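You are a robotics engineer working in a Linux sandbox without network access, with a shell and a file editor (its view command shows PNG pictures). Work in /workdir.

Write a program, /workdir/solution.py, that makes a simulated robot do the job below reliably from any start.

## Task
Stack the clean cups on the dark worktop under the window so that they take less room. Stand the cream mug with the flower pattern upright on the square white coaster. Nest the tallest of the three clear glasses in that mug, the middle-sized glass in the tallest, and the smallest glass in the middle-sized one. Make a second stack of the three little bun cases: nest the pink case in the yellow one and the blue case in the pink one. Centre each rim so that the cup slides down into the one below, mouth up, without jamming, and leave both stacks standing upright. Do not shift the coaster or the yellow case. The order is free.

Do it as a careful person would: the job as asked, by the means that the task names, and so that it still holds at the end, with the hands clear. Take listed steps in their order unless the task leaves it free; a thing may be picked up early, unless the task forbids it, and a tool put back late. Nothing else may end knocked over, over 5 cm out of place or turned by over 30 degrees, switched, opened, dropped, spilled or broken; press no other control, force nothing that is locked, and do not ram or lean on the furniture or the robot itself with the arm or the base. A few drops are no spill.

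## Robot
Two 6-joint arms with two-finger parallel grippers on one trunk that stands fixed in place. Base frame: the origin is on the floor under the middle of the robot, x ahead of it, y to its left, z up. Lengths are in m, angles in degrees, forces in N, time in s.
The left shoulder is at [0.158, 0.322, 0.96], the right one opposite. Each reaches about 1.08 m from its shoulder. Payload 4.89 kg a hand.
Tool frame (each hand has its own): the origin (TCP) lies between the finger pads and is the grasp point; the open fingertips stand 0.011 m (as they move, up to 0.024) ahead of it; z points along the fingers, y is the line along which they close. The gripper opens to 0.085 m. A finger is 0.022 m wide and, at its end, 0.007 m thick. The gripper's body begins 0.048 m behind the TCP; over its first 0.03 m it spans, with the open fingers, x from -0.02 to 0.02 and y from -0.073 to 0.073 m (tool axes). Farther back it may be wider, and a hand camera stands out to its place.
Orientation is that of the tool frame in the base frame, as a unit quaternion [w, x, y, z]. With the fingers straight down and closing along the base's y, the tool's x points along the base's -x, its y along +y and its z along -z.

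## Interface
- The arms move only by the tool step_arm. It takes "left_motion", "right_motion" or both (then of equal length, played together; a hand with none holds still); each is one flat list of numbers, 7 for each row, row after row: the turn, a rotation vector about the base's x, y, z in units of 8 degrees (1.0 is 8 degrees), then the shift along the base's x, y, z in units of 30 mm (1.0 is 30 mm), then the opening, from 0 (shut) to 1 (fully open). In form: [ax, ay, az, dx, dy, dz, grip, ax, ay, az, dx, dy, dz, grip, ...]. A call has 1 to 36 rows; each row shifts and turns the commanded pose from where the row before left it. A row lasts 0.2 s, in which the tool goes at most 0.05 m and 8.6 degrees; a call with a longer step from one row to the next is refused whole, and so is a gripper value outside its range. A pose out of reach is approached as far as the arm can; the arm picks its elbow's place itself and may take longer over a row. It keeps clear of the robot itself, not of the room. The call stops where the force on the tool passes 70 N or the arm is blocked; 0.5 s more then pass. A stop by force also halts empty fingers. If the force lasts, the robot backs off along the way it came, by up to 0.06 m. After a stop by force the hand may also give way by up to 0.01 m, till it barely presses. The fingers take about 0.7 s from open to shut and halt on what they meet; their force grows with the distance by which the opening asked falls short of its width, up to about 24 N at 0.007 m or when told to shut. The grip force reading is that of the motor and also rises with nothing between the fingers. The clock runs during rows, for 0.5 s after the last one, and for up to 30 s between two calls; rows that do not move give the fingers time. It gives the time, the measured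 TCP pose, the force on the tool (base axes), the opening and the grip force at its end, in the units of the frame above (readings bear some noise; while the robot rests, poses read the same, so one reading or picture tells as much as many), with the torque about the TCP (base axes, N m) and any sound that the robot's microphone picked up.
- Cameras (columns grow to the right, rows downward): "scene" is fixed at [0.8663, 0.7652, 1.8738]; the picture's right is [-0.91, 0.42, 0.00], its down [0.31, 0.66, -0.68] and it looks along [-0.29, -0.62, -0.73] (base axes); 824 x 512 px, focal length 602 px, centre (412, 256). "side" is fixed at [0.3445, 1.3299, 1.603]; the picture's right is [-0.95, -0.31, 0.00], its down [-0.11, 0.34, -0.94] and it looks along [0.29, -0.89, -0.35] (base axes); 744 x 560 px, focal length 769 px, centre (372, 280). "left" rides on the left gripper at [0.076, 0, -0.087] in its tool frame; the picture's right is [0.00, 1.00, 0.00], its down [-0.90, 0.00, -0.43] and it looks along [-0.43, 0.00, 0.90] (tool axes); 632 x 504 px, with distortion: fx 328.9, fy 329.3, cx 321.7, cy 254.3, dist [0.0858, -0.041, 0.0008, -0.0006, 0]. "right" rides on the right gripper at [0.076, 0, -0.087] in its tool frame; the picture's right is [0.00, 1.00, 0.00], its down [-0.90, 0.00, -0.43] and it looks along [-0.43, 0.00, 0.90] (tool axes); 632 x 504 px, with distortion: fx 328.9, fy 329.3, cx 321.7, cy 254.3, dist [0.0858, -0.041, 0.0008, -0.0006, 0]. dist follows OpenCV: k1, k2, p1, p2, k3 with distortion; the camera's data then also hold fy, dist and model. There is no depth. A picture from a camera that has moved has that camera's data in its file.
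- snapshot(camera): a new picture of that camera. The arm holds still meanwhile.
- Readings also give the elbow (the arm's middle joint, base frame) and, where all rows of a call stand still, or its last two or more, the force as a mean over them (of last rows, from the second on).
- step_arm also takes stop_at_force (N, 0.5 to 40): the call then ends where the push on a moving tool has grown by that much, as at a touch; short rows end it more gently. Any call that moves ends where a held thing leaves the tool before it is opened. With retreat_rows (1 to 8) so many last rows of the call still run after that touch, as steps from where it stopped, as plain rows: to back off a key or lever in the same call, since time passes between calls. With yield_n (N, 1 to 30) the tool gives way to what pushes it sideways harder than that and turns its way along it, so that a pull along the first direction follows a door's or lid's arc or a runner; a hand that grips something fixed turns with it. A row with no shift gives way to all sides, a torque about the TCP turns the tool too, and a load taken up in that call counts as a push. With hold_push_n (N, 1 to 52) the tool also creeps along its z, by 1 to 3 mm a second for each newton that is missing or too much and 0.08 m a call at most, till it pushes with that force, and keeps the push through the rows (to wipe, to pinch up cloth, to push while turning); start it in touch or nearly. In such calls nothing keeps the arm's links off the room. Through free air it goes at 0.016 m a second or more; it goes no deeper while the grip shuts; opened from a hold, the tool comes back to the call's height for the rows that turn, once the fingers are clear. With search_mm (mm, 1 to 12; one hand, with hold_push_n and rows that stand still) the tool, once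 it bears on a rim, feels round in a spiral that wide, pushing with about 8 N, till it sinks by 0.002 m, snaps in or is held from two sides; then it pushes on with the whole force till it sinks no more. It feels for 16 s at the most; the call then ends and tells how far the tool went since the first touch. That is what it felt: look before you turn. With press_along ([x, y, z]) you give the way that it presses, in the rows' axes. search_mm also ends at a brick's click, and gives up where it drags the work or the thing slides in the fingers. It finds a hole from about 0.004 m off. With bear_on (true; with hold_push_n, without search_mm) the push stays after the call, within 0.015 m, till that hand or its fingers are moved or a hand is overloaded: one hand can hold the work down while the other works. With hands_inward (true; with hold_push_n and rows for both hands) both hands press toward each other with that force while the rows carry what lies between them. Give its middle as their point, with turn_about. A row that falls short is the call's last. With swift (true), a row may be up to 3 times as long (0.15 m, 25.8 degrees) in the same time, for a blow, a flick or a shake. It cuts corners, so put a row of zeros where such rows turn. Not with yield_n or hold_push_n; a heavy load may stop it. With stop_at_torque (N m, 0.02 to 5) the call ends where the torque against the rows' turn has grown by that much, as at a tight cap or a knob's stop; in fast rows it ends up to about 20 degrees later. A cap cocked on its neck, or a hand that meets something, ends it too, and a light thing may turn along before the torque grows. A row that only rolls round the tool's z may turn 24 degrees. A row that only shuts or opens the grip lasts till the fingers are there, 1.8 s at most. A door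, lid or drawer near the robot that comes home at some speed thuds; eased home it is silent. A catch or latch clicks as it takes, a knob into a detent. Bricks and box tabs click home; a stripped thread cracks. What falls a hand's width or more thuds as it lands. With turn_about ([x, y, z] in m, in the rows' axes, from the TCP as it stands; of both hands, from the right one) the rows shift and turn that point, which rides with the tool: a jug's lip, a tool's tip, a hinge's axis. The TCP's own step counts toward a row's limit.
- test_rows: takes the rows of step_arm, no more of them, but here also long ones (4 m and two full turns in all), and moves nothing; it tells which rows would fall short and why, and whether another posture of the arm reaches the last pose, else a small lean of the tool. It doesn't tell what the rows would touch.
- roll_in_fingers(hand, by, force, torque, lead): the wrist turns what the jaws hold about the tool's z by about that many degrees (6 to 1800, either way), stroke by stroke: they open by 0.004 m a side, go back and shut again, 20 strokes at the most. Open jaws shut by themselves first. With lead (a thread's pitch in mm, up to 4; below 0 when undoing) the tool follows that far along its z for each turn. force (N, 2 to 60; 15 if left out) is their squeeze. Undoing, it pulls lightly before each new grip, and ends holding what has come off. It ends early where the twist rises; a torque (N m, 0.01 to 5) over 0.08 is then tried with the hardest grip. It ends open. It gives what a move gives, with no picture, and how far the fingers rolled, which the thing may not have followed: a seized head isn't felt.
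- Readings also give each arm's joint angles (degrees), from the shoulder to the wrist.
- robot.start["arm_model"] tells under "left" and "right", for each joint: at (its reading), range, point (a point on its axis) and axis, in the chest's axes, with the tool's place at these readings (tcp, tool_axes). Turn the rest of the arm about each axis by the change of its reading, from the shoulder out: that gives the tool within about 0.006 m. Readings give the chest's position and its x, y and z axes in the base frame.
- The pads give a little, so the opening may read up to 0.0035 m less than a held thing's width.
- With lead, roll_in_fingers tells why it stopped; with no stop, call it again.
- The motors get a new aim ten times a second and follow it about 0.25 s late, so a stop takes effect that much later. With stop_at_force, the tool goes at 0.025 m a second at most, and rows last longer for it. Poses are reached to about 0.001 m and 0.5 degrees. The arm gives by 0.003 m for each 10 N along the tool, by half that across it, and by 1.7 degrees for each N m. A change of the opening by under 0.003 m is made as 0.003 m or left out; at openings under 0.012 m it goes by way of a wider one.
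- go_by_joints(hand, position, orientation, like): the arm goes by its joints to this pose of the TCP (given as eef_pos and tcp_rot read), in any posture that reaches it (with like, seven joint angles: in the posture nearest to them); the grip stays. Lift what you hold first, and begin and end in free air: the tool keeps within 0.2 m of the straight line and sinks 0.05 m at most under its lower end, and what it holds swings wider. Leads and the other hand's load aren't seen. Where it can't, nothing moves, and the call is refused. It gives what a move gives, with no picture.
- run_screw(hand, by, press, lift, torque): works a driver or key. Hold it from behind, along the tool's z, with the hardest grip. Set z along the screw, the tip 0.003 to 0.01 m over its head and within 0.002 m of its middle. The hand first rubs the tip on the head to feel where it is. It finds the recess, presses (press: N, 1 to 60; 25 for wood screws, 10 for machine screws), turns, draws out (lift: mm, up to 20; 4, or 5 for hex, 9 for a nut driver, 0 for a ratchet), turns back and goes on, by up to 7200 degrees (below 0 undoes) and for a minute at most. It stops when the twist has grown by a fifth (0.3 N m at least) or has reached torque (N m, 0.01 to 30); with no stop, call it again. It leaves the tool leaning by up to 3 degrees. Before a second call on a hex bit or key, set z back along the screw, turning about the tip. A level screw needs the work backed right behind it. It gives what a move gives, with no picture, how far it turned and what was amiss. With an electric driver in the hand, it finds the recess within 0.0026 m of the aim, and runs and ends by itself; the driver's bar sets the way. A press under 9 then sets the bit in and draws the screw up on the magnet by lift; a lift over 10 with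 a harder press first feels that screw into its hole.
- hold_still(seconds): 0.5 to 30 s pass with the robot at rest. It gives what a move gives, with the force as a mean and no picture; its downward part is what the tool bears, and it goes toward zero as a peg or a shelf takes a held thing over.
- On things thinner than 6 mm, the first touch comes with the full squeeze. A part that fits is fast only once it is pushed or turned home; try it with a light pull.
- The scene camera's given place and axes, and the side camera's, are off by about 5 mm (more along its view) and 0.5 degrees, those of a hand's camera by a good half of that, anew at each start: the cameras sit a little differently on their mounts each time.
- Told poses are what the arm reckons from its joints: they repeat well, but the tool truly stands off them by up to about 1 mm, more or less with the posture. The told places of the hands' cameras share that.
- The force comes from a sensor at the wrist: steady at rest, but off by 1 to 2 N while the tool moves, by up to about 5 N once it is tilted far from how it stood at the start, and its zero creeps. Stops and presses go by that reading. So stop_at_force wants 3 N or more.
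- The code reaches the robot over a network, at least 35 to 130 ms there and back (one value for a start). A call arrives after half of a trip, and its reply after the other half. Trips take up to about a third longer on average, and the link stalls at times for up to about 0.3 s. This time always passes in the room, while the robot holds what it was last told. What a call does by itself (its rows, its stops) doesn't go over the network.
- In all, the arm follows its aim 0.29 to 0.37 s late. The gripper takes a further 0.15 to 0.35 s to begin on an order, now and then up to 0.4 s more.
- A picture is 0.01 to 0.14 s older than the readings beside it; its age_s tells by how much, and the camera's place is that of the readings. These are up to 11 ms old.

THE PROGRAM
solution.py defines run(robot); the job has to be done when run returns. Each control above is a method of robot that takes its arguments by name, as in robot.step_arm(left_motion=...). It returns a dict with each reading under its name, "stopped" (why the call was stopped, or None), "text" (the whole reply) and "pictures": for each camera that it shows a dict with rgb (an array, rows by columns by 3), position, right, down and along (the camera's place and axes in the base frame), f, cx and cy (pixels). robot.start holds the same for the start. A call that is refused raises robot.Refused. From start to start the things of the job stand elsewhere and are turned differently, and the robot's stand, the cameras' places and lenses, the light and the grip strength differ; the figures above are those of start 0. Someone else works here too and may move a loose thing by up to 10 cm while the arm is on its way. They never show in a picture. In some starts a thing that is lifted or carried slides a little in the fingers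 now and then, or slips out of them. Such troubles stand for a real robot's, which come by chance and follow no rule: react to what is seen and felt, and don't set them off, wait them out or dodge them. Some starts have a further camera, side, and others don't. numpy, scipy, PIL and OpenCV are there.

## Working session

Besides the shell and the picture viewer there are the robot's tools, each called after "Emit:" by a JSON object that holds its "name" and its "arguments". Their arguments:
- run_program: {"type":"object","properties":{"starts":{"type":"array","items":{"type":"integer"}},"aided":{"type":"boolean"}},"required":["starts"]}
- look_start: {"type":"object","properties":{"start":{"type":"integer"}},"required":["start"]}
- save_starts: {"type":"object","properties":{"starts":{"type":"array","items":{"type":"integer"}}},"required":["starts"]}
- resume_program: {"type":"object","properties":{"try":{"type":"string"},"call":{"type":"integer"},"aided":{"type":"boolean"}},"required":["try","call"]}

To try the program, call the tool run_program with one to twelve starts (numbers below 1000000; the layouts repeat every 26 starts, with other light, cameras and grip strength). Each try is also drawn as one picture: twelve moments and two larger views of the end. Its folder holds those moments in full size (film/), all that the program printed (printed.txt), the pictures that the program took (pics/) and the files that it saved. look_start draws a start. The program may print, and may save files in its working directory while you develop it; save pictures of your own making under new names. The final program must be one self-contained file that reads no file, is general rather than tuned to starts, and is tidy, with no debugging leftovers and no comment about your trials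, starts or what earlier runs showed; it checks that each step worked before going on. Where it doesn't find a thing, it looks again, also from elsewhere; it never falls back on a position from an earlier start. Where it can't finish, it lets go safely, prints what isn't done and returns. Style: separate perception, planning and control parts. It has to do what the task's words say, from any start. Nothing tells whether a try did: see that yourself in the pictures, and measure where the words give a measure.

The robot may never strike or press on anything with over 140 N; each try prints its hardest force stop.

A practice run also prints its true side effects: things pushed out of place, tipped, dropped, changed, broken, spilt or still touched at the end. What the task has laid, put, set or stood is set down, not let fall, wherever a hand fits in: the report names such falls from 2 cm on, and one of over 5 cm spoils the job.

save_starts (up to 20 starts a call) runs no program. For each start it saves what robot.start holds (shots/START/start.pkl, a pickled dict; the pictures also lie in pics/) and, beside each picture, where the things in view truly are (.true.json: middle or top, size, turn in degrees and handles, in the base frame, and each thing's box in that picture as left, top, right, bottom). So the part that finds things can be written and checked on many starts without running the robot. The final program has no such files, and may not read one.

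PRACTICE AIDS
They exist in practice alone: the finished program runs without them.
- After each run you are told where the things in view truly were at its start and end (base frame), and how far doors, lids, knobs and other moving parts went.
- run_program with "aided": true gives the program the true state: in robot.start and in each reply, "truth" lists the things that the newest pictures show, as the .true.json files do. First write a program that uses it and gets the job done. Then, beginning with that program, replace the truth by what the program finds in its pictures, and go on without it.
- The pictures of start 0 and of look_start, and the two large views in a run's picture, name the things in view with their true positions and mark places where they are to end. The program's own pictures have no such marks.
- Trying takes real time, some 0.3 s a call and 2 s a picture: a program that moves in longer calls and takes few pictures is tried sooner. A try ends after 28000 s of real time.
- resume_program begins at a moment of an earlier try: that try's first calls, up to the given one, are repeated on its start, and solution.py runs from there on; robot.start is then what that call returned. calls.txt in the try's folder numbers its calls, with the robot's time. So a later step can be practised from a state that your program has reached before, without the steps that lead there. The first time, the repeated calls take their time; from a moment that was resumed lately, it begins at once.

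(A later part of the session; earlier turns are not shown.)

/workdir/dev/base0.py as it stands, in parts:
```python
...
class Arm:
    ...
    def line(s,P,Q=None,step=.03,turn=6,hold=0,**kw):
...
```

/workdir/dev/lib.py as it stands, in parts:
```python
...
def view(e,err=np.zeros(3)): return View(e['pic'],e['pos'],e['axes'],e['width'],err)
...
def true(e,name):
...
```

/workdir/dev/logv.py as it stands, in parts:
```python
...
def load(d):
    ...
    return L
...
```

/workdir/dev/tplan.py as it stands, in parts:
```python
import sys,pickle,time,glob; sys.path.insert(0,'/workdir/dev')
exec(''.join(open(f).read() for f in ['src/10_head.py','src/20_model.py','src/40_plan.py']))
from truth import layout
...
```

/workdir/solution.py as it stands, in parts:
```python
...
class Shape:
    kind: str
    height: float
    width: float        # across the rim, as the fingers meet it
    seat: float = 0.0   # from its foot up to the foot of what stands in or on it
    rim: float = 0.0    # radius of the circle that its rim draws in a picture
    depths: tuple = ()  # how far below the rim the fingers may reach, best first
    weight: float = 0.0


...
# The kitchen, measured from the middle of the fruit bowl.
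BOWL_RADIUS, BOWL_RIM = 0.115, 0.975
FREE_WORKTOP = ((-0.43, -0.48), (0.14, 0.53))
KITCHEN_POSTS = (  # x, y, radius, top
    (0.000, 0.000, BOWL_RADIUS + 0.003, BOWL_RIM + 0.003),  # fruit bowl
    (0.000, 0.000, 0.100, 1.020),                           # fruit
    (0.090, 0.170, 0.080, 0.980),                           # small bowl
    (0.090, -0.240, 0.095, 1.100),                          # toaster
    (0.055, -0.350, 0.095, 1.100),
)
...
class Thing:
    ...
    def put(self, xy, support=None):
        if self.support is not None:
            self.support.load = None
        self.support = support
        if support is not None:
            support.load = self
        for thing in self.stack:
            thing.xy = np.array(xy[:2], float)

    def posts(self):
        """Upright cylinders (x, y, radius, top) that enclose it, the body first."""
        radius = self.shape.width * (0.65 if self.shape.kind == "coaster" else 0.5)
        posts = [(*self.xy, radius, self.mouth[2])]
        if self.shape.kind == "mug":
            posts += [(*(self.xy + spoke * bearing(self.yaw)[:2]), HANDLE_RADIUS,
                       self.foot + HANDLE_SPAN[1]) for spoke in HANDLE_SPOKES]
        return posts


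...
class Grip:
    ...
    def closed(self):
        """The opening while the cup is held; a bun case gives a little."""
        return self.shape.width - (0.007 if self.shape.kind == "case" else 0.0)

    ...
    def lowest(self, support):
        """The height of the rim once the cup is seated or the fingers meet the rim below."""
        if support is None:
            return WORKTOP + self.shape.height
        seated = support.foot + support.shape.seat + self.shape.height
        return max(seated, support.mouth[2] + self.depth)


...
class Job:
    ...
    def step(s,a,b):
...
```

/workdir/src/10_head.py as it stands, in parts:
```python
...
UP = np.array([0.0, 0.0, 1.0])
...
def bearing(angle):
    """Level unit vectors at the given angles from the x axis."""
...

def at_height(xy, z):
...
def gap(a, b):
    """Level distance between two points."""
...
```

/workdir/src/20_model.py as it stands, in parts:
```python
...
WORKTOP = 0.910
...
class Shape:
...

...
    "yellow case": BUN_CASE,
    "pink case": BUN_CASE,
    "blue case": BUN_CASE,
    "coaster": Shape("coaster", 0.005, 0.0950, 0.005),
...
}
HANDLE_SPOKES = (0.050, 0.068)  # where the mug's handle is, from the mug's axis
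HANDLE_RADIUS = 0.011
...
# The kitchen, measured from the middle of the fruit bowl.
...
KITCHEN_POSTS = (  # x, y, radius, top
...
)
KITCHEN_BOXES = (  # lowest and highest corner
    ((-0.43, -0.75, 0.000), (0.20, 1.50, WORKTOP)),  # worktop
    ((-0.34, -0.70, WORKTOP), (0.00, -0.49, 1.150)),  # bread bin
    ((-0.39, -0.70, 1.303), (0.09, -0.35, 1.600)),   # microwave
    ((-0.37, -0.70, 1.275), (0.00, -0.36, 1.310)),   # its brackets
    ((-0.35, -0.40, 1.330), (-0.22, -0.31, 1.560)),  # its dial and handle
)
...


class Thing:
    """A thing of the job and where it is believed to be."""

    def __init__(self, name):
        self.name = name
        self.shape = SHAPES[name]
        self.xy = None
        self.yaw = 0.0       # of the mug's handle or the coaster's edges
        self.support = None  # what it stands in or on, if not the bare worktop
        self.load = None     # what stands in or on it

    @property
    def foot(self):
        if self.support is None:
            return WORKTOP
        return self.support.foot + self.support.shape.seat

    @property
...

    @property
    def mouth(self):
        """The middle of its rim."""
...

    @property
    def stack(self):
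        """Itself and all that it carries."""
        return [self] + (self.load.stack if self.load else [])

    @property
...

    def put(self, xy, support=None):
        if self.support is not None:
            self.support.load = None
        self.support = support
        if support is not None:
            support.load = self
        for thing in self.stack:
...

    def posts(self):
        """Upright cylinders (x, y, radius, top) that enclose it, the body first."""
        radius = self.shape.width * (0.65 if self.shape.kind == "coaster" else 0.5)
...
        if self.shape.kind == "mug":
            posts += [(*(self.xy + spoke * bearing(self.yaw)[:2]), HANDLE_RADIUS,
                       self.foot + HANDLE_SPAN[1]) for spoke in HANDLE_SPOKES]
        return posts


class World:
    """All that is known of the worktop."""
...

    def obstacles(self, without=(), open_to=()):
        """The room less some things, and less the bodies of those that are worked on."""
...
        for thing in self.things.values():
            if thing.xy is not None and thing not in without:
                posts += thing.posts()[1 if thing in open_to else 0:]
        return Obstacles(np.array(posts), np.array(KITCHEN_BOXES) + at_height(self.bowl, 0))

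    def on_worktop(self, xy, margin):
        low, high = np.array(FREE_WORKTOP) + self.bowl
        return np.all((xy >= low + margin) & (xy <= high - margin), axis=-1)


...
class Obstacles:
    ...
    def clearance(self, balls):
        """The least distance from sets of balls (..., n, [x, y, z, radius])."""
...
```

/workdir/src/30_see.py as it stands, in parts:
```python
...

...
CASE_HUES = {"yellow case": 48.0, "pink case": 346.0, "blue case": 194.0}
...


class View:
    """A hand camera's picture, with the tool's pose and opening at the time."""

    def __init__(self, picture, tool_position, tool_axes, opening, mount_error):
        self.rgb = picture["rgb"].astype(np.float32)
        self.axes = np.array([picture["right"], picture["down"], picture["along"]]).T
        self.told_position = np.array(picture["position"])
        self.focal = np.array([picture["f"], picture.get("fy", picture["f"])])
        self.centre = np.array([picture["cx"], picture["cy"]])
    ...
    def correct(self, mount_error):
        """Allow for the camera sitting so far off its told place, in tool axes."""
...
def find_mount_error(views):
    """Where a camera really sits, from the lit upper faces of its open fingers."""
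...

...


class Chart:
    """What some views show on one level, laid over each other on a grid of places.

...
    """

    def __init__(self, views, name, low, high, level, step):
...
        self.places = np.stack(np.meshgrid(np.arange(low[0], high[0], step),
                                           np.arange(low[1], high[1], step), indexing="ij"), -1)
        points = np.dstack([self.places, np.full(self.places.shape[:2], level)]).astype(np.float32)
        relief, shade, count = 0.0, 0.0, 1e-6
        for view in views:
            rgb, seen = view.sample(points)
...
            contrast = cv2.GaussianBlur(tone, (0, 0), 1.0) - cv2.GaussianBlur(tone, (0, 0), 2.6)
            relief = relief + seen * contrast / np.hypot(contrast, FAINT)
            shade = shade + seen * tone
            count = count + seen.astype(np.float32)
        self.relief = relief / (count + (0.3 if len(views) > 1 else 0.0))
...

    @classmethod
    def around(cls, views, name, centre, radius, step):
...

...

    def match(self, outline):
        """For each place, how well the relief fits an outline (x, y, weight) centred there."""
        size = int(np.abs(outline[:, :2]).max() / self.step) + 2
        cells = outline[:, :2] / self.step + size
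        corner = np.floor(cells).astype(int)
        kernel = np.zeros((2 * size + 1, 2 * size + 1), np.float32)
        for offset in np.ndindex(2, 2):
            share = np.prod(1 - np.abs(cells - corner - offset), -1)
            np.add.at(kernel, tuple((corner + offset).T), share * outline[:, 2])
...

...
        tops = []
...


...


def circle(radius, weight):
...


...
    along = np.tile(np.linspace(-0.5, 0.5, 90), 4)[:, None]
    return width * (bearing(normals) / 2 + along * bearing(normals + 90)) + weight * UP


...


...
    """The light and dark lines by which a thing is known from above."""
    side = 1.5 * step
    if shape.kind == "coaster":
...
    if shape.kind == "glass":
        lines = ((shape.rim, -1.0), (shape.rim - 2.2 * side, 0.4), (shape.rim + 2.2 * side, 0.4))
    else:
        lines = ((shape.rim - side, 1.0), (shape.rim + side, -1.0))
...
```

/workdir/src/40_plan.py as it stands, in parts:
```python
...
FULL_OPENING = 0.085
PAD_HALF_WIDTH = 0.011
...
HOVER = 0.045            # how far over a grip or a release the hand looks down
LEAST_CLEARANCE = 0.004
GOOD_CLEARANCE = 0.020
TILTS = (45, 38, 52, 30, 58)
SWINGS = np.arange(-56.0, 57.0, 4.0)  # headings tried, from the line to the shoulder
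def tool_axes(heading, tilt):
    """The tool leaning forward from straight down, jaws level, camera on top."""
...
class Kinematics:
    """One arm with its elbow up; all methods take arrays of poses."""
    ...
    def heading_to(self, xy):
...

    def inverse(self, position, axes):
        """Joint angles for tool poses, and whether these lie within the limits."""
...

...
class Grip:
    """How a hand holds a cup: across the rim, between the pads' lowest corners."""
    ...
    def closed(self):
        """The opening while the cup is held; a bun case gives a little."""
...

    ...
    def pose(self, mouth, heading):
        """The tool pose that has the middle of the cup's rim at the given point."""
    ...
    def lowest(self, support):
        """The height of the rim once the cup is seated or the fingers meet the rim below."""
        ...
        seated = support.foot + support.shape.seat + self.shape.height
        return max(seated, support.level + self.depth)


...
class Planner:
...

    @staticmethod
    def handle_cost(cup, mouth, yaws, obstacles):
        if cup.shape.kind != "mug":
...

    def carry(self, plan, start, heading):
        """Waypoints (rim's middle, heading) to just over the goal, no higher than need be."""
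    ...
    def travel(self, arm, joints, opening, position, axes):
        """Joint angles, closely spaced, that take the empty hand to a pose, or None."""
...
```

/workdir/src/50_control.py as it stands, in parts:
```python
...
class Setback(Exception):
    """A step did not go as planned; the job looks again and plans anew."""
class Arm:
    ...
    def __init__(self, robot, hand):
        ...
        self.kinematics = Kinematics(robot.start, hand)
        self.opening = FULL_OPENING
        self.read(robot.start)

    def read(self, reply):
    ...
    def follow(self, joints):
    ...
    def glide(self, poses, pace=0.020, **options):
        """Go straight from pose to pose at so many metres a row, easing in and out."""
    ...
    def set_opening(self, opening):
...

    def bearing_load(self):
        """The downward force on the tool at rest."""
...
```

```bash
cd /workdir; python - <<'E'
s=open('src/30_see.py').read()
# header
i=s.index('SURVEY_AREA'); j=s.index('class View')
s=s[:i]+'''SURVEY_AREA = ((0.52, -0.68), (1.38, 0.52))
CASE_HUES = {"yellow case": 48.0, "pink case": 346.0, "blue case": 194.0}
FAINT = 0.02         # contrast below this hardly counts as an edge
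LEAST_MATCH = {"bowl": 0.17, "coaster": 0.25, "mug": 0.30, "glass": 0.30, "case": 0.22}
PAD_FACE = ((0.0444, 0.0496), (-0.0250, 0.0095))  # y and z span of a finger's upper face


'''+s[j:]
i=s.index('def tint'); j=s.index('class Chart')
s=s[:i]+'''def tone_of(rgb, name):
    """Lightness or, for a bun case, how purely each colour is the case's own."""
    if name not in CASE_HUES:
        return np.log(rgb.mean(-1) + 25.0)
    angles = np.radians(CASE_HUES[name] - np.array([0, 120, 240], np.float32))
    purity = rgb @ np.cos(angles) - 1.2 * np.abs(rgb @ np.sin(angles))
    return np.maximum(purity, 0) / (rgb.max(-1) + 25.0)


'''+s[j:]
s=s.replace('''    Its relief is near 1 on the light side of an edge or on a light line and
    near -1 on the dark side; for a bun case its colour counts as light.
''','''    Its relief is near 1 on the side of an edge that has the stronger tone, and
    near -1 on the other side or on a dark line.
''')
s=s.replace('''            tone = tint(rgb, name) if name in CASE_HUES else np.log(rgb.mean(-1) + 25.0)
''','''            tone = tone_of(rgb, name)
''')
s=s.replace('''        self.tone = shade / count
''','''        self.likeness = 1.0
        if name in CASE_HUES:
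            self.likeness = np.minimum(cv2.GaussianBlur(shade / count, (0, 0), 0.012 / step) / 0.2, 1.0)
''')
s=s.replace('''        return cv2.filter2D(self.relief, -1, kernel / np.abs(kernel).sum(), borderType=cv2.BORDER_CONSTANT)
''','''        kernel /= np.abs(kernel).sum()
        return self.likeness * cv2.filter2D(self.relief, -1, kernel, borderType=cv2.BORDER_CONSTANT)
''')
i=s.index('    def peak(')
s=s[:i]+'''    def best(self, outlines, allowed):
        """Which of some outlines fits best, where among the allowed places, and how well."""
        tops = []
        for outline in outlines:
            scores = self.match(outline)
            cell = np.unravel_index(np.argmax(np.where(allowed, scores, -1)), scores.shape)
            tops.append((float(scores[cell]), self.places[cell] + self.step * summit(scores, cell)))
        index = int(np.argmax([score for score, _ in tops]))
        return index, tops[index][1], tops[index][0]


def summit(scores, cell):
    """Where, within half a cell, the parabolas through a cell and its neighbours peak."""
    patch = np.pad(scores, 1, "edge")[cell[0]:cell[0] + 3, cell[1]:cell[1] + 3]
    before, here, after = np.stack([patch[:, 1], patch[1]], -1)
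    return np.clip((after - before) / np.maximum(2 * (2 * here - before - after), 1e-6), -0.5, 0.5)


def circle(radius, weight):
    return radius * bearing(np.arange(0.0, 360.0, 1.0)) + weight * UP


def square(width, weight):
    normals = np.repeat(np.arange(0.0, 360.0, 90.0), 90)
    along = np.tile(np.linspace(-0.5, 0.5, 90), 4)[:, None]
    return width * (bearing(normals) / 2 + along * bearing(normals + 90)) + weight * UP


def turned(outline, yaw):
    return Rotation.from_euler("z", yaw, degrees=True).apply(outline)


def outline_of(shape, step):
    """The light and dark lines by which a thing is known from above."""
    side = 1.5 * step
    if shape.kind == "coaster":
        return np.vstack([square(shape.width - 2 * side, 1.0), square(shape.width + 2 * side, -1.0)])
    if shape.kind == "glass":
        lines = ((shape.rim, -1.0), (shape.rim - 2.2 * side, 0.4), (shape.rim + 2.2 * side, 0.4))
    else:
        lines = ((shape.rim - side, 1.0), (shape.rim + side, -1.0))
    return np.vstack([circle(*line) for line in lines])


@dataclass
class Sighting:
    xy: np.ndarray
    score: float
    yaw: float = 0.0
    rise: float = 0.0  # how much higher than supposed it is, going by its size


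def find_bowl(views):
    """The middle of the fruit bowl, the landmark of the kitchen, or None."""
    chart = Chart(views, "bowl", *SURVEY_AREA, WORKTOP + FRUIT_BOWL.height, 0.002)
    _, xy, score = chart.best([outline_of(FRUIT_BOWL, chart.step)], True)
    return xy if score >= LEAST_MATCH["bowl"] else None


def find_handle(views, mug, xy):
    """The direction in which the mug's handle points."""
    chart = Chart.around(views, mug.name, at_height(xy, mug.foot + 0.080), 0.090, 0.00125)
    bar = np.array([(spoke, sign * aside, weight) for spoke in np.linspace(0.046, 0.072, 22)
                    for aside, weight in ((0.004, 1.0), (0.008, -1.0)) for sign in (-1, 1)])
    yaws = np.arange(0.0, 360.0, 4.0)
    return yaws[chart.best([turned(bar, yaw) for yaw in yaws], chart.near(xy, 0.0015))[0]]


def search(views, world):
    """Find all that stands on the worktop; gives the sightings, by thing."""
    sightings = {}
    low, high = np.array(FREE_WORKTOP) + world.bowl + [[-0.05], [0.05]]
    for thing in world.standing:
        face = thing.face
        chart = Chart(views, face.name, low, high, face.level, 0.00125)
        allowed = world.on_worktop(chart.places, 0.012)
        for x, y, radius, _ in world.fixed_posts():
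            allowed &= ~chart.near((x, y), radius)
        for other, sighting in sightings.items():
            if "coaster" not in (thing.name, other.name):
                allowed &= ~chart.near(sighting.xy, 0.42 * (thing.shape.width + other.shape.width))
        yaws = np.arange(0.0, 90.0, 3.0) if face.shape.kind == "coaster" else [0.0]
        index, xy, score = chart.best([turned(outline_of(face.shape, chart.step), yaw) for yaw in yaws], allowed)
        if score >= LEAST_MATCH[face.shape.kind]:
            yaw = find_handle(views, face, xy) if face.shape.kind == "mug" else yaws[index]
            sightings[thing] = Sighting(xy, score, yaw)
    return sightings


def locate(view, thing, mouth, reach=0.015, squeeze=1.0):
    """Measure a thing that should have its rim about here, or give None.

    A bun case is squeezed to that share of its width between the fingers.
    """
    shape = thing.shape
    chart = Chart.around([view], thing.name, mouth, reach + 0.75 * shape.width, 0.0005 + 0.0003 * (shape.kind == "coaster"))
    outline = outline_of(shape, chart.step)
    if shape.kind == "coaster":
        variants = [(thing.yaw + turn, 1.0) for turn in np.arange(-4.5, 4.6, 1.5)]
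    else:
        ahead = np.cross(UP, view.tool_axes[:, 1])
        variants = [(np.degrees(np.arctan2(ahead[1], ahead[0])), size) for size in np.linspace(0.91, 1.09, 19)]
    outlines = [turned(outline * [size, size * squeeze, 1], yaw) for yaw, size in variants]
    index, xy, score = chart.best(outlines, chart.near(mouth, reach))
    if score < LEAST_MATCH[shape.kind]:
        return None
    return Sighting(xy, score, rise=(view.position[2] - mouth[2]) * (1 - 1 / variants[index][1]))


'''
s=s.replace('''    def match(self, outline):''','''    def near(self, xy, radius):
        return np.hypot(self.places[..., 0] - xy[0], self.places[..., 1] - xy[1]) < radius

    def match(self, outline):''')
s=s.replace("        self.low, self.step = np.array(low[:2]), step\n","        self.step = step\n")
open('src/30_see.py','w').write(s)

s=open('src/20_model.py').read()
i=s.index('BUN_CASE = '); j=s.index('HANDLE_SPOKES')
s=s[:i]+'''BUN_CASE = Shape("case", 0.031, 0.0680, 0.013, 0.0335, (0.010,))
SHAPES = {  # the easiest to tell from the others come first
    "yellow case": BUN_CASE,
    "pink case": BUN_CASE,
    "blue case": BUN_CASE,
    "coaster": Shape("coaster", 0.005, 0.0950, 0.005),
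    "mug": Shape("mug", 0.098, 0.0796, 0.006, 0.0398, (0.020, 0.010)),
    "tall glass": Shape("glass", 0.100, 0.0676, 0.009, 0.0318, (0.014,)),
    "middle glass": Shape("glass", 0.080, 0.0556, 0.009, 0.0257, (0.007,)),
    "small glass": Shape("glass", 0.070, 0.0497, 0.009, 0.0227, (0.014,)),
}
'''+s[j:]
s=s.replace("    weight: float = 0.0\n","")
s=s.replace('''BOWL_RADIUS, BOWL_RIM = 0.115, 0.975
FREE_WORKTOP = ((-0.43, -0.48), (0.14, 0.53))''','''FRUIT_BOWL = Shape("bowl", 0.065, 0.230, rim=0.115)
FREE_WORKTOP = ((-0.425, -0.48), (0.14, 0.53))''')
s=s.replace('''    (0.000, 0.000, BOWL_RADIUS + 0.003, BOWL_RIM + 0.003),  # fruit bowl
    (0.000, 0.000, 0.100, 1.020),                           # fruit
    (0.090, 0.170, 0.080, 0.980),                           # small bowl
    (0.090, -0.240, 0.095, 1.100),                          # toaster
    (0.055, -0.350, 0.095, 1.100),''','''    (0.000, 0.000, 0.118, 0.978),   # fruit bowl
    (0.000, 0.000, 0.100, 1.020),   # fruit
    (0.097, 0.166, 0.080, 0.980),   # small bowl
    (0.095, -0.243, 0.095, 1.100),  # toaster
    (0.060, -0.354, 0.095, 1.100),''')
s=s.replace('''    @property
    def mouth(self):
        """The middle of its rim."""
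        return at_height(self.xy, self.foot + self.shape.height)
''','''    @property
    def level(self):
        return self.foot + self.shape.height

    @property
    def mouth(self):
        """The middle of its rim."""
        return at_height(self.xy, self.level)
''')
s=s.replace('''    @property
    def top(self):
        return max(thing.mouth[2] for thing in self.stack)
''','''    @property
    def face(self):
        """The member of its stack whose rim stands for the stack, seen from above."""
        covered = self.load is not None and self.shape.kind in ("case", "coaster")
        return self.load.face if covered else self
''')
s=s.replace("            thing.xy = np.array(xy[:2], float)\n","            thing.xy = None if xy is None else np.array(xy[:2], float)\n")
i=s.index('    def obstacles(self'); j=s.index('    def on_worktop')
s=s[:i]+'''    @property
    def standing(self):
        """The things that stand on the bare worktop."""
        return [thing for thing in self.things.values() if thing.support is None]

    def fixed_posts(self):
        return [(x + self.bowl[0], y + self.bowl[1], radius, top) for x, y, radius, top in KITCHEN_POSTS]

    def obstacles(self, without=(), open_to=()):
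        """The room less some things, and less the bodies of those that are worked on."""
        if self.bowl is None:
            return Obstacles(np.zeros((0, 4)), np.array([UNSEEN_WORKTOP]))
        posts = self.fixed_posts()
        for thing in self.things.values():
            if thing.xy is not None and thing not in without:
                posts += thing.posts()[1 if thing in open_to else 0:]
        return Obstacles(np.array(posts), np.array(KITCHEN_BOXES) + at_height(self.bowl, 0))

'''+s[j:]
s=s.replace('''

class Thing:''','''UNSEEN_WORKTOP = ((0.55, -1.0, 0.0), (1.5, 1.5, 1.03))  # kept out of until the bowl is found


class Thing:''')
s=s.replace("posts = [(*self.xy, radius, self.mouth[2])]","posts = [(*self.xy, radius, self.level)]")
open('src/20_model.py','w').write(s)
s=open('src/40_plan.py').read()
s=s.replace('return self.shape.width - (0.007 if self.shape.kind == "case" else 0.0)','return CASE_SQUEEZE if self.shape.kind == "case" else self.shape.width')
s=s.replace('HOVER = 0.045 ','CASE_SQUEEZE = 0.052     # holds a bun case with little more than a newton\nHOVER = 0.045 ')
s=s.replace('support.mouth[2]','support.level')
open('src/40_plan.py','w').write(s)
E
cat > dev/q.py <<'E'
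exec(open('dev/lib.py').read())
for d,edge in [('004_start1',.635),('004_start21',.685),('004_start16',.735)]:
    L=load(d); V=[]; ERR={}
    for h in('left','right'):
        E=[e for e in L if e['hand']==h and e['tag'].startswith('survey')]
        ERR[h]=err=find_mount_error([view(e) for e in E]); V+=[view(e,err) for e in E]
    bel=L[7]['belief']; W=World(); t=time.time(); W.bowl=find_bowl(V); S=search(V,W); print(d,W.bowl,round(time.time()-t,1),'mugyaw',true(L[1],'mug')[1],S[W['mug']].yaw)
    print('  ',[(t.name[:6],*np.round((s.xy-bel[t.name][0])*1000,1).tolist(),round(s.score,2)) for t,s in S.items()])
    W['coaster'].yaw=S[W['coaster']].yaw
    for e in L[8:]:
        k,_,n=e['tag'].partition(':')
        if 'case' in n or k in('recover','down'): continue
        out=[]
        for m in ([n] if k!='after' else ['small glass','middle glass','tall glass','mug']):
            p,_=true(e,m)
            if p is None or gap(p,e['pos'])>.04: continue
            s=locate(view(e,ERR[e['hand']]),W[m],p+[.002,-.002,0])
            out.append((m[:6],)+((*np.round((s.xy-p[:2])*1000,1).tolist(),round(s.score,2),round(float(s.rise*1000),1)) if s else (None,)))
        print('    ',e['tag'],e['hand'][0],out)
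E
python dev/q.py
```

```text
004_start1 [ 1.0603 -0.1269] 3.6 mugyaw 139.0 136.0
   [('yellow', -0.4, -2.1, 0.55), ('pink c', 0.1, -2.3, 0.44), ('blue c', -0.4, -1.5, 0.49), ('coaste', 1.4, -0.6, 0.6), ('mug', 1.4, -0.3, 0.56), ('tall g', 0.7, -0.8, 0.69), ('middle', -0.0, -0.4, 0.51), ('small ', 0.1, -0.4, 0.52)]
     target:middle glass l [('middle', 0.7, -0.6, 0.65, 1.8)]
     hover:small glass l [('small ', 1.2, 0.0, 0.7, -1.7)]
     at:small glass l [('small ', 0.8, 0.0, 0.69, 0.0)]
     held:small glass l [('small ', 0.9, -0.1, 0.65, 1.2)]
     over:small glass l [('small ', 1.1, -0.8, 0.58, -1.2)]
     after:small glass l [('small ', -0.4, 1.2, 0.57, 8.5), ('middle', -0.4, 1.2, 0.53, -13.4)]
     target:tall glass r [('tall g', -0.3, 0.3, 0.9, 3.5)]
     hover:middle glass r [('middle', -0.2, 0.3, 0.6, 3.3)]
     at:middle glass r [('middle', -0.1, -0.3, 0.57, 2.4)]
     held:middle glass r [('middle', 1.4, 0.3, 0.52, 0.0)]
     over:middle glass r [('middle', 0.6, 0.7, 0.61, 0.0)]
     after:middle glass r [('small ', 1.8, 0.6, 0.52, -5.9), ('middle', 0.3, 0.5, 0.71, 3.7), ('tall g', -0.1, 0.2, 0.87, 3.5)]
     target:mug l [('mug', 0.6, 0.3, 0.89, 1.7)]
     hover:tall glass l [('tall g', 0.1, -0.8, 0.7, 1.6)]
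     at:tall glass l [('tall g', 0.7, -0.3, 0.61, 0.0)]
     held:tall glass l [('tall g', 0.3, -0.8, 0.54, 0.0)]
     over:tall glass l [('tall g', 1.5, -0.2, 0.5, -2.4)]
     after:tall glass l [('small ', 2.1, -0.7, 0.38, -13.4), ('middle', 0.7, -0.4, 0.7, 3.5), ('tall g', 0.4, -0.7, 0.89, 3.3), ('mug', 1.3, 0.1, 0.9, 1.7)]
004_start21 [ 1.1067 -0.1254] 3.5 mugyaw -158.0 200.0
   [('yellow', -1.2, -1.1, 0.56), ('pink c', 0.3, -0.3, 0.46), ('blue c', -0.8, -1.3, 0.43), ('coaste', -0.5, 0.3, 0.47), ('mug', -0.5, -0.6, 0.7), ('tall g', -0.8, -1.3, 0.61), ('middle', -0.8, 0.1, 0.6), ('small ', -0.8, -0.4, 0.58)]
     target:middle glass l [('middle', 0.7, 0.2, 0.68, 1.8)]
     hover:small glass l [('small ', 0.5, 0.3, 0.65, 0.0)]
     at:small glass l [('small ', 0.8, 0.3, 0.7, -1.3)]
     held:small glass l [('small ', 0.4, -0.1, 0.66, 0.0)]
     over:small glass l [('small ', 0.4, 0.3, 0.66, 0.0)]
     after:small glass l [('small ', 0.4, -0.5, 0.68, -1.7), ('middle', 0.8, -0.7, 0.66, -15.7)]
     target:tall glass l [('tall g', -0.3, -0.4, 0.8, 1.8)]
     hover:middle glass l [('middle', 0.5, -0.6, 0.64, -15.0)]
     at:middle glass l [('middle', 0.6, -0.4, 0.6, -8.2)]
     held:middle glass l [('middle', 0.9, -0.2, 0.63, -8.2)]
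     over:middle glass l [('middle', 0.8, -0.8, 0.63, -8.2)]
     after:middle glass l [('small ', 0.6, 0.3, 0.76, -3.7), ('middle', 0.2, 0.5, 0.7, -18.8), ('tall g', -0.3, -0.6, 0.83, 1.8)]
     target:mug l [('mug', 0.3, -0.5, 0.81, 0.0)]
     hover:tall glass l [('tall g', 0.2, -0.8, 0.7, 1.6)]
     at:tall glass l [('tall g', 1.7, -0.3, 0.67, -2.4)]
     held:tall glass l [('tall g', 1.4, 0.5, 0.52, -2.4)]
     over:tall glass l [('tall g', 0.4, -0.0, 0.58, 0.0)]
     after:tall glass l [('small ', -0.2, -0.4, 0.66, 1.7), ('middle', 0.2, -0.5, 0.61, -11.5), ('tall g', -0.3, 0.1, 0.91, 3.3), ('mug', -0.1, -0.4, 0.79, 1.8)]
004_start16 [ 1.1568 -0.1755] 3.7 mugyaw 151.0 152.0
   [('yellow', -0.1, -0.4, 0.47), ('pink c', 2.1, -1.7, 0.54), ('blue c', 1.9, 0.6, 0.54), ('coaste', 2.1, 1.1, 0.7), ('mug', 1.5, 1.1, 0.75), ('tall g', 1.8, 0.7, 0.73), ('middle', 1.2, 0.2, 0.56), ('small ', 0.9, -0.1, 0.55)]
     target:middle glass r []
     target:middle glass l [('middle', 0.8, 0.4, 0.7, 1.9)]
     hover:small glass l [('small ', 1.0, -0.1, 0.72, 0.0)]
     at:small glass l [('small ', 1.2, 0.0, 0.74, -1.3)]
     held:small glass l [('small ', 0.4, -0.2, 0.72, 0.0)]
     over:small glass l [('small ', 1.4, -0.1, 0.63, -1.3)]
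     after:small glass l [('small ', 2.3, -2.1, 0.41, 8.9), ('middle', 0.8, -0.1, 0.69, 1.9)]
     target:tall glass l [('tall g', 0.4, -0.4, 0.84, 1.8)]
     hover:middle glass l [('middle', 1.6, 0.1, 0.7, -1.8)]
     at:middle glass l [('middle', 1.2, 0.2, 0.83, -1.4)]
     held:middle glass l [('middle', 1.1, 0.2, 0.73, -1.4)]
     over:middle glass l [('middle', 1.2, 0.1, 0.73, -1.4)]
     after:middle glass l [('small ', 3.1, 3.1, 0.44, 7.6), ('middle', 1.0, 1.0, 0.76, 2.0), ('tall g', -0.0, 0.6, 0.82, 3.7)]
     target:mug l [('mug', 0.7, 0.2, 0.9, 0.0)]
     hover:tall glass l [('tall g', 0.2, 0.3, 0.83, 1.7)]
     at:tall glass l [('tall g', -0.1, -0.0, 0.65, 1.2)]
     held:tall glass l [('tall g', 0.7, 0.3, 0.53, 1.2)]
     over:tall glass l [('tall g', 0.5, 0.4, 0.51, 0.0)]
     after:tall glass l [('small ', 3.6, 2.5, 0.42, 5.5), ('middle', 0.5, 0.5, 0.76, 3.7), ('tall g', 1.2, 0.1, 0.89, 3.5), ('mug', 1.1, 0.9, 0.88, 0.0)]
```

```bash
cd /workdir; cat > src/60_job.py <<'E'
# ======================================================================
# The job
# ======================================================================

STEPS = (  # cup, what it goes in or on, and the step that has to come before
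    ("small glass", "middle glass", None),
    ("middle glass", "tall glass", "small glass"),
    ("tall glass", "mug", "middle glass"),
    ("pink case", "yellow case", None),
    ("blue case", "pink case", "pink case"),
    ("mug", "coaster", "tall glass"),
)
LOOKOUTS = (  # two sets of x, distance to the hand's own side, z, tilt
    ((0.70, 0.24, 1.22, 20), (0.86, 0.20, 1.17, 44), (0.76, 0.02, 1.19, 30)),
    ((0.76, 0.31, 1.18, 26), (0.90, 0.12, 1.15, 38), (0.70, 0.09, 1.21, 22)),
)
PARKED = (0.52, 0.34, 1.20, 30)
MOST_SETBACKS = 16
FIRST_LIFT = 0.012
JAM_HEIGHT, JAM_TWIST = 0.009, 13.0  # the small glass can catch so high; this turn frees it


class Job:
    def __init__(self, robot):
        self.arms = {hand: Arm(robot, hand) for hand in ("left", "right")}
        self.world = World()
        self.planner = Planner(self.world, [arm.kinematics for arm in self.arms.values()])
        self.arm = None  # the one that is out over the worktop
        self.surveys = 0

    @property
    def open_steps(self):
        return [step for step in STEPS if self.world[step[0]].support is not self.world[step[1]]]

    def work(self):
        setbacks, unsure = 0, True
        while self.open_steps and setbacks < MOST_SETBACKS:
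            try:
                if unsure:
                    self.survey()
                unsure = False
                plan = self.next_transfer()
                if plan is None:
                    return
                self.transfer(plan)
            except Setback as setback:
                print(f"Looking again: {setback}.")
                setbacks += 1
                unsure = True

    def next_transfer(self):
        """The first step that can be done as things stand, else a move that prepares one."""
        waiting = {step[0] for step in self.open_steps}
        ready = [(self.world[cup], self.world[support]) for cup, support, before in self.open_steps
                 if before not in waiting or self.world[before].xy is None]
        ready = [(cup, support) for cup, support in ready if cup.xy is not None and support.xy is not None]
        for way in (self.planner.transfer, self.planner.detour):
            for cup, support in ready:
                plan = way(cup, support)
                if plan:
                    return plan
        return None

    def finish(self):
        try:
            self.use(None)
        except Setback as setback:
            print(f"The hand is not back at its resting place: {setback}.")
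        for cup, support, _ in self.open_steps:
            print(f"Not done: the {cup} is not {'on' if support == 'coaster' else 'in'} the {support}.")

    # -- getting about and looking

    def use(self, hand):
        """Work with this hand from now on, and send the other one home."""
        if self.arm is not None and self.arm.hand != hand:
            self.go(*self.arm.kinematics.lookout(*PARKED))
        self.arm = self.arms.get(hand)

    def go(self, position, axes):
        arm = self.arm
        path = self.planner.travel(arm.kinematics, arm.joints, arm.opening, position, axes)
        if path is None:
            raise Setback(f"there is no free way for the {arm.hand} arm")
        arm.opening = FULL_OPENING
        arm.follow(path)

    def survey(self):
        """Find all things anew; if one is missing, look once more from elsewhere."""
        for _ in LOOKOUTS:
            lookouts = LOOKOUTS[self.surveys % len(LOOKOUTS)]
            self.surveys += 1
            views = []
            for hand in sorted(self.arms, key=lambda hand: self.arms[hand] is not self.arm):
                self.use(hand)
                own = []
                for lookout in lookouts:
                    self.go(*self.arm.kinematics.lookout(*lookout))
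                    own.append(self.arm.look())
                self.arm.calibrate(own)
                views += own
            if self.world.bowl is None:
                self.world.bowl = find_bowl(views)
            if self.world.bowl is not None:
                sightings = search(views, self.world)
                for thing in self.world.standing:
                    seen = sightings.get(thing)
                    thing.put(seen and seen.xy)
                    thing.yaw = seen.yaw if seen else 0.0
                if all(thing.xy is not None for thing in self.world.standing):
                    return

    def measure(self, thing, tolerance):
        """Take a thing's place from a close look; tell how far that is from the known one."""
        seen = locate(self.arm.look(), thing.face, thing.face.mouth)
        if seen is None or gap(seen.xy, thing.xy) > tolerance:
            raise Setback(f"the {thing.name} is not where it was")
        shift = gap(seen.xy, thing.xy)
        thing.root.put(seen.xy)
        return shift

    def look_down_on(self, plan):
        """Bring the empty hand over the place where the cup is to go."""
        mouth = at_height(plan.goal, plan.grip.lowest(plan.support) + HOVER)
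        self.go(*plan.grip.pose(mouth, plan.place_heading))

    def rise(self):
        self.arm.shift(HOVER * UP)

    # -- moving one cup

    def transfer(self, plan):
        self.use(plan.arm.hand)
        if plan.support is not None:
            self.look_down_on(plan)
            self.measure(plan.support, 0.010)
        self.reach_for(plan)
        try:
            self.lift(plan)
            self.deliver(plan)
        except Setback:
            self.let_go_safely(plan)
            raise
        self.arm.set_opening(plan.grip.wide)
        plan.cup.put(plan.goal, plan.support)
        if plan.cup.name == "small glass" and plan.support is not None:
            self.free_jam(plan)
        self.rise()
        if not self.arrived(plan):
            plan.cup.put(plan.goal)
            raise Setback(f"the {plan.cup.name} is not to be seen where it was put")

    def reach_for(self, plan):
        """Bring the open fingers down on both sides of the cup's rim."""
        arm, cup, grip = self.arm, plan.cup, plan.grip
        self.go(*grip.pose(cup.mouth + HOVER * UP, plan.pick_heading))
        self.measure(cup, 0.010)
        arm.opening = grip.wide
        try:
            for height in (0.020, 0.0):
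                if arm.glide([grip.pose(cup.mouth + height * UP, plan.pick_heading)], touch=5.0):
                    raise Setback(f"the fingers met something beside the {cup.name}")
                self.measure(cup, 0.004)
        except Setback:
            self.rise()
            raise

    def lift(self, plan):
        arm, cup, grip = self.arm, plan.cup, plan.grip
        arm.set_opening(grip.squeeze)
        if abs(arm.width - grip.closed) > 0.004:
            raise Setback(f"the fingers did not close on the {cup.name}")
        arm.shift(FIRST_LIFT * UP, pace=0.008)
        self.check_hold(plan)

    def check_hold(self, plan):
        """See that the cup is in the fingers, and note just where."""
        arm, cup, grip = self.arm, plan.cup, plan.grip
        mouth = arm.position + arm.axes @ grip.mouth
        seen = locate(arm.look(), cup, mouth, 0.010, grip.closed / cup.shape.width)
        if seen is None or abs(arm.width - grip.closed) > 0.004 or cup.shape.kind == "case" and seen.rise < -0.009:
            raise Setback(f"the {cup.name} is not in the fingers")
        grip.mouth = (at_height(seen.xy, mouth[2]) - arm.position) @ arm.axes

    def deliver(self, plan):
        """Carry the cup over and lower it until it is seated or the fingers meet the rim below."""
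        arm, cup, grip = self.arm, plan.cup, plan.grip
        path = self.planner.carry(plan, arm.position + arm.axes @ grip.mouth, plan.pick_heading)
        if path is None:
            raise Setback(f"there is no free way for the {cup.name}")
        arm.glide([grip.pose(*waypoint) for waypoint in path])
        self.check_hold(plan)
        arm.glide([grip.pose(at_height(plan.goal, path[-1][0][2]), plan.place_heading)])
        above = self.lower(grip, at_height(plan.goal, grip.lowest(plan.support)), plan.place_heading)
        if above > grip.depth or above < -0.003 and cup.shape.kind != "case":
            raise Setback(f"the {cup.name} did not come to rest where it should")
        cup.yaw += plan.place_heading - plan.pick_heading

    def lower(self, grip, mouth, heading):
        """Sink until a touch; tell how far above the expected height that came."""
        arm = self.arm
        if not arm.glide([grip.pose(mouth + 0.006 * UP, heading)], touch=4.5, rest=0):
            arm.glide([grip.pose(mouth - 0.004 * UP, heading)], touch=3.0, pace=0.002)
        return (arm.position + arm.axes @ grip.mouth - mouth)[2]

    def free_jam(self, plan):
        """Feel for a rim that stands proud; ease that glass up, turn it and let it slide again."""
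        arm, cup, heading = self.arm, plan.cup, plan.place_heading
        grip = Grip(cup.shape, plan.grip.tilt, JAM_HEIGHT - 0.0025)
        caught = cup.mouth + JAM_HEIGHT * UP
        twist = JAM_TWIST if heading < arm.kinematics.heading_to(cup.xy) else -JAM_TWIST
        for _ in range(3):
            arm.glide([grip.pose(caught, heading)])
            arm.set_opening(grip.squeeze)
            if arm.width < grip.closed - 0.004:
                break
            heading, twist = heading + twist, -twist
            arm.shift(0.006 * UP, pace=0.004)
            arm.glide([grip.pose(caught + 0.006 * UP, heading)])
            arm.set_opening(grip.wide)
        arm.opening = grip.wide

    def arrived(self, plan):
        """From above, is the cup centred where it was to go, and at the right depth?"""
        cup = plan.cup
        level = WORKTOP if plan.support is None else plan.support.foot + plan.support.shape.seat
        mouth = at_height(plan.goal, level + cup.shape.height)
        seen = locate(self.arm.look(), cup, mouth, 0.010)
        if seen is None or gap(seen.xy, mouth) > 0.007 or cup.shape.kind == "case" and abs(seen.rise) > 0.009:
            return False
        cup.put(plan.goal, plan.support)
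        return True

    def let_go_safely(self, plan):
        """After a setback with the fingers shut: put the cup back, or see where it went."""
        arm, cup, grip = self.arm, plan.cup, plan.grip
        if self.still_holds(plan):
            self.put_back(plan)
        arm.set_opening(grip.wide)
        self.rise()
        if plan.support is not None and gap(arm.position, plan.goal) < 0.05:
            self.look_down_on(plan)
            self.arrived(plan)

    def still_holds(self, plan):
        try:
            self.check_hold(plan)
        except Setback:
            return False
        return True

    def put_back(self, plan):
        arm, cup, grip = self.arm, plan.cup, plan.grip
        mouth = arm.position + arm.axes @ grip.mouth
        if gap(mouth, cup.xy) > 0.010:
            height = max(mouth[2], plan.entry)
            arm.shift((height - mouth[2]) * UP)
            path = self.planner.carry(plan, cup.mouth + FIRST_LIFT * UP, plan.pick_heading) or []
            arm.glide([grip.pose(at_height(point, max(point[2], height)), heading) for point, heading in path[::-1]])
        self.lower(grip, cup.mouth, plan.pick_heading)


def run(robot):
    job = Job(robot)
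    job.work()
    job.finish()
E
python - <<'E'
s=open('/workdir/src/20_model.py').read()
s=s.replace('''    @property
    def face(self):''','''    @property
    def root(self):
        """The member of its stack that stands on the worktop."""
        return self.support.root if self.support else self

    @property
    def face(self):''')
open('/workdir/src/20_model.py','w').write(s)
s=open('/workdir/src/40_plan.py').read()
s=s.replace('''    def inverse(self, position, axes):''','''    def lookout(self, x, outward, z, tilt):
        """A tool pose so far out on the arm's own side, facing away from its shoulder."""
        position = np.array([x, -self.side * outward, z])
        return position, tool_axes(self.heading_to(position) + 4 * self.side, tilt)

    def inverse(self, position, axes):''')
s=s.replace('''    @property
    def wide(self):''','''    @property
    def squeeze(self):
        """The opening to ask for."""
        return self.closed - (0.0 if self.shape.kind == "case" else 0.008)

    @property
    def wide(self):''')
s=s.replace('''    @staticmethod
    def handle_cost(''','''    def detour(self, cup, support):
        """A move of either cup to a free spot, after which the one can go into the other."""
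        low, high = np.array(FREE_WORKTOP) + self.world.bowl
        spots = np.mgrid[low[0] + 0.07:high[0]:0.04, low[1] + 0.07:high[1] - 0.06:0.04].reshape(2, -1).T
        for moved in (cup, support):
            if moved.root.name in FIXED or moved.support is not None:
                continue
            home, posts = moved.xy, self.world.obstacles(without=moved.stack).posts
            room = (np.linalg.norm(spots[:, None] - posts[:, :2], axis=-1) - posts[:, 2]).min(1)
            way = sum(np.linalg.norm(spots - thing.xy, axis=1) for thing in (cup, support))
            order = np.argsort(way + np.abs(spots[:, 1]) + 0.5 * spots[:, 0])
            for spot in spots[order[room[order] > moved.shape.width / 2 + 0.055]][:12]:
                first = self.transfer(moved, spot=spot)
                moved.put(spot)
                second = first and self.transfer(cup, support)
                moved.put(home)
                if second:
                    return first
        return None

    @staticmethod
    def handle_cost(''')
s=s.replace("TILTS = (",'FIXED = ("coaster", "yellow case")\nTILTS = (')
open('/workdir/src/40_plan.py','w').write(s)
s=open('/workdir/src/50_control.py').read()
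i=s.index('    def bearing_load')
s=s[:i]+'''    def look(self):
        picture = self.robot.snapshot(camera=self.hand)["pictures"][self.hand]
        error = np.zeros(3) if self.mount_error is None else self.mount_error
        return View(picture, self.position, self.axes, self.width, error)

    def calibrate(self, views):
        """Learn from the first pictures where the camera sits, and correct them."""
        if self.mount_error is None:
            self.mount_error = find_mount_error(views)
            for view in views:
                view.correct(self.mount_error)


'''
s=s.replace("        self.opening = FULL_OPENING\n","        self.opening = FULL_OPENING\n        self.mount_error = None\n")
open('/workdir/src/50_control.py','w').write(s)
E
cat > dev/hooks.py <<'E'


# ---- development only
import pickle,time
LOG=[]; TAG=['']; SEEN={}
class Tap:
    def __init__(s,r): s.r=r; s.start=r.start; s.Refused=r.Refused; s.t=0; s.n=0
    def __getattr__(s,k):
        def f(**a):
            rep=getattr(s.r,k)(**a); s.n+=1; s.t=rep.get('time',s.t); s.last=rep
            if rep.get('stopped') and 'as much as was asked' not in rep['stopped']: print(f'  [{s.n}] STOP {TAG[0]}',rep['stopped'][:200])
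            for l in rep['text'].split('\n'):
                if any(w in l for w in('sound','heard','thud','click')): print(f'  [{s.n}] {TAG[0]}',l[:120])
            for o in rep.get('truth',[]):
                if 'tilt' in o and o['tilt']>4 and SEEN.get(o['name'])!=o['tilt']//5: SEEN[o['name']]=o['tilt']//5; print(f'  [{s.n}] TILT',TAG[0],o['name'],o['centre'],o['tilt'])
            return rep
        return f
def wrap(cls,name):
    f=getattr(cls,name)
    def g(self,*a,**k):
        old=TAG[0]; TAG[0]=name+':'+(a[0].cup.name if a and hasattr(a[0],'cup') else getattr(a[0],'name','') if a else '')
        try: return f(self,*a,**k)
        finally: TAG[0]=old
    setattr(cls,name,g)
for n in('survey','transfer','reach_for','lift','deliver','free_jam','arrived','let_go_safely','put_back'): wrap(Job,n)
_look=Arm.look
def look(s):
    v=_look(s); r=s.robot.last; p=dict(r['pictures'][s.hand]); p['rgb']=cv2.imencode('.png',p['rgb'])[1]
    LOG.append(dict(tag=TAG[0],call=s.robot.n,t=s.robot.t,hand=s.hand,pic=p,pos=s.position,axes=s.axes,width=s.width,joints=s.joints,force=s.force,err=s.mount_error,truth=r.get('truth',[]),found=[],
        belief={n:(None if t.xy is None else t.xy.copy(),t.level,t.yaw) for n,t in JOB.world.things.items()},bowl=JOB.world.bowl))
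    return v
Arm.look=look
_locate=locate
def locate(view,thing,mouth,*a):
    s=_locate(view,thing,mouth,*a); LOG[-1]['found'].append((thing.name,mouth,a,s and vars(s))); return s
_lower=Job.lower
def lower(s,grip,mouth,h):
    a=_lower(s,grip,mouth,h); LOG[-1].setdefault('above',[]).append(a)
    if abs(a)>.0025: print(f'  [{s.arm.robot.n}] above',TAG[0],round(a*1000,1))
    return a
Job.lower=lower
_so=Arm.set_opening
def so(s,o):
    _so(s,o)
    if TAG[0].startswith('free_jam') and o<.045 and s.width>.0457: print('  jam',s.width)
Arm.set_opening=so
def run(robot):
    global JOB
    JOB=Job(Tap(robot))
    try: JOB.work(); JOB.finish()
    finally: pickle.dump(LOG,open('log.pkl','wb'))
E
cat > dev/build.sh <<'E'
cd /workdir; cat src/*.py > solution.py; [ "$1" = dev ] && cat dev/hooks.py >> solution.py; python -c "import ast;ast.parse(open('solution.py').read())"; wc -l solution.py
E
sh dev/build.sh dev
cat > dev/q.py <<'E'
exec(open('dev/lib.py').read()); exec(open('src/60_job.py').read())
# clearance of the first survey, flown blind, against the true kitchen
for s in range(26):
    d=pickle.load(open(f'shots/{s}/start.pkl','rb')); out=[]
    for h in('left','right'):
        k=Kinematics(d,h); W=World(); P=Planner(W,[k]); worst=[]
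        for S in LOOKOUTS:
            q=np.array(d[h+'_joint angles']); paths=[]
            for lo in list(S)+[PARKED]+list(S[:1]):
                p=P.travel(k,q,.085,*k.lookout(*lo)); paths.append(p); q=p[-1]
            for b in((1.058,-.126),(1.058,-.076)):
                W2=World(); W2.bowl=np.array(b); worst.append(round(float(k.clearance(np.vstack(paths),.085,W2.obstacles()).min()),3))
        out.append((h,worst,[len(p) for p in paths]))
    if s<6 or min(min(o[1]) for o in out)<.02: print(s,out)
E
python dev/q.py
```

```text
1214 solution.py
0 [('left', [0.244, 0.236, 0.2, 0.174], [24, 10, 9, 14, 10]), ('right', [0.032, -0.002, 0.017, -0.02], [24, 10, 9, 14, 10])]
1 [('left', [0.244, 0.236, 0.2, 0.174], [24, 10, 9, 14, 10]), ('right', [0.032, -0.002, 0.017, -0.02], [24, 10, 9, 14, 10])]
2 [('left', [0.244, 0.236, 0.2, 0.174], [25, 10, 9, 14, 10]), ('right', [0.032, -0.002, 0.017, -0.02], [24, 10, 9, 14, 10])]
3 [('left', [0.244, 0.236, 0.2, 0.174], [24, 10, 9, 14, 10]), ('right', [0.032, -0.002, 0.017, -0.02], [24, 10, 9, 14, 10])]
4 [('left', [0.244, 0.236, 0.2, 0.174], [24, 10, 9, 14, 10]), ('right', [0.032, -0.002, 0.017, -0.02], [24, 10, 9, 14, 10])]
5 [('left', [0.244, 0.236, 0.2, 0.174], [25, 10, 9, 14, 10]), ('right', [0.032, -0.002, 0.017, -0.02], [24, 10, 9, 14, 10])]
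6 [('left', [0.244, 0.236, 0.2, 0.174], [25, 10, 9, 14, 10]), ('right', [0.032, -0.002, 0.017, -0.02], [24, 10, 9, 14, 10])]
7 [('left', [0.244, 0.236, 0.2, 0.174], [24, 10, 9, 14, 10]), ('right', [0.032, -0.002, 0.017, -0.02], [24, 10, 9, 14, 10])]
8 [('left', [0.244, 0.236, 0.2, 0.174], [25, 10, 9, 14, 10]), ('right', [0.032, -0.002, 0.017, -0.02], [24, 10, 9, 14, 10])]
9 [('left', [0.244, 0.236, 0.2, 0.174], [25, 10, 9, 14, 10]), ('right', [0.032, -0.002, 0.017, -0.02], [24, 10, 9, 14, 10])]
10 [('left', [0.244, 0.236, 0.2, 0.174], [24, 10, 9, 14, 10]), ('right', [0.032, -0.002, 0.017, -0.02], [24, 10, 9, 14, 10])]
11 [('left', [0.244, 0.236, 0.2, 0.174], [24, 10, 9, 14, 10]), ('right', [0.032, -0.002, 0.017, -0.02], [24, 10, 9, 14, 10])]
12 [('left', [0.244, 0.236, 0.2, 0.174], [24, 10, 9, 14, 10]), ('right', [0.032, -0.002, 0.017, -0.02], [24, 10, 9, 14, 10])]
13 [('left', [0.244, 0.236, 0.2, 0.174], [24, 10, 9, 14, 10]), ('right', [0.032, -0.002, 0.017, -0.02], [24, 10, 9, 14, 10])]
14 [('left', [0.244, 0.236, 0.2, 0.174], [25, 10, 9, 14, 10]), ('right', [0.032, -0.002, 0.017, -0.02], [24, 10, 9, 14, 10])]
15 [('left', [0.244, 0.236, 0.2, 0.174], [24, 10, 9, 14, 10]), ('right', [0.032, -0.002, 0.017, -0.02], [24, 10, 9, 14, 10])]
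16 [('left', [0.244, 0.236, 0.2, 0.174], [24, 10, 9, 14, 10]), ('right', [0.032, -0.002, 0.017, -0.02], [24, 10, 9, 14, 10])]
17 [('left', [0.244, 0.236, 0.2, 0.174], [24, 10, 9, 14, 10]), ('right', [0.032, -0.002, 0.017, -0.02], [24, 10, 9, 14, 10])]
18 [('left', [0.244, 0.236, 0.2, 0.174], [24, 10, 9, 14, 10]), ('right', [0.032, -0.002, 0.017, -0.02], [24, 10, 9, 14, 10])]
19 [('left', [0.244, 0.236, 0.2, 0.174], [24, 10, 9, 14, 10]), ('right', [0.032, -0.002, 0.017, -0.02], [24, 10, 9, 14, 10])]
20 [('left', [0.244, 0.236, 0.2, 0.174], [24, 10, 9, 14, 10]), ('right', [0.032, -0.002, 0.017, -0.02], [24, 10, 9, 14, 10])]
21 [('left', [0.244, 0.236, 0.2, 0.174], [24, 10, 9, 14, 10]), ('right', [0.032, -0.002, 0.017, -0.02], [24, 10, 9, 14, 10])]
22 [('left', [0.244, 0.236, 0.2, 0.174], [25, 10, 9, 14, 10]), ('right', [0.032, -0.002, 0.017, -0.02], [24, 10, 9, 14, 10])]
23 [('left', [0.244, 0.236, 0.2, 0.174], [24, 10, 9, 14, 10]), ('right', [0.032, -0.002, 0.017, -0.02], [24, 10, 9, 14, 10])]
24 [('left', [0.244, 0.236, 0.2, 0.174], [25, 10, 9, 14, 10]), ('right', [0.032, -0.002, 0.017, -0.02], [24, 10, 9, 14, 10])]
25 [('left', [0.244, 0.236, 0.2, 0.174], [25, 10, 9, 14, 10]), ('right', [0.032, -0.002, 0.017, -0.02], [24, 10, 9, 14, 10])]
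```

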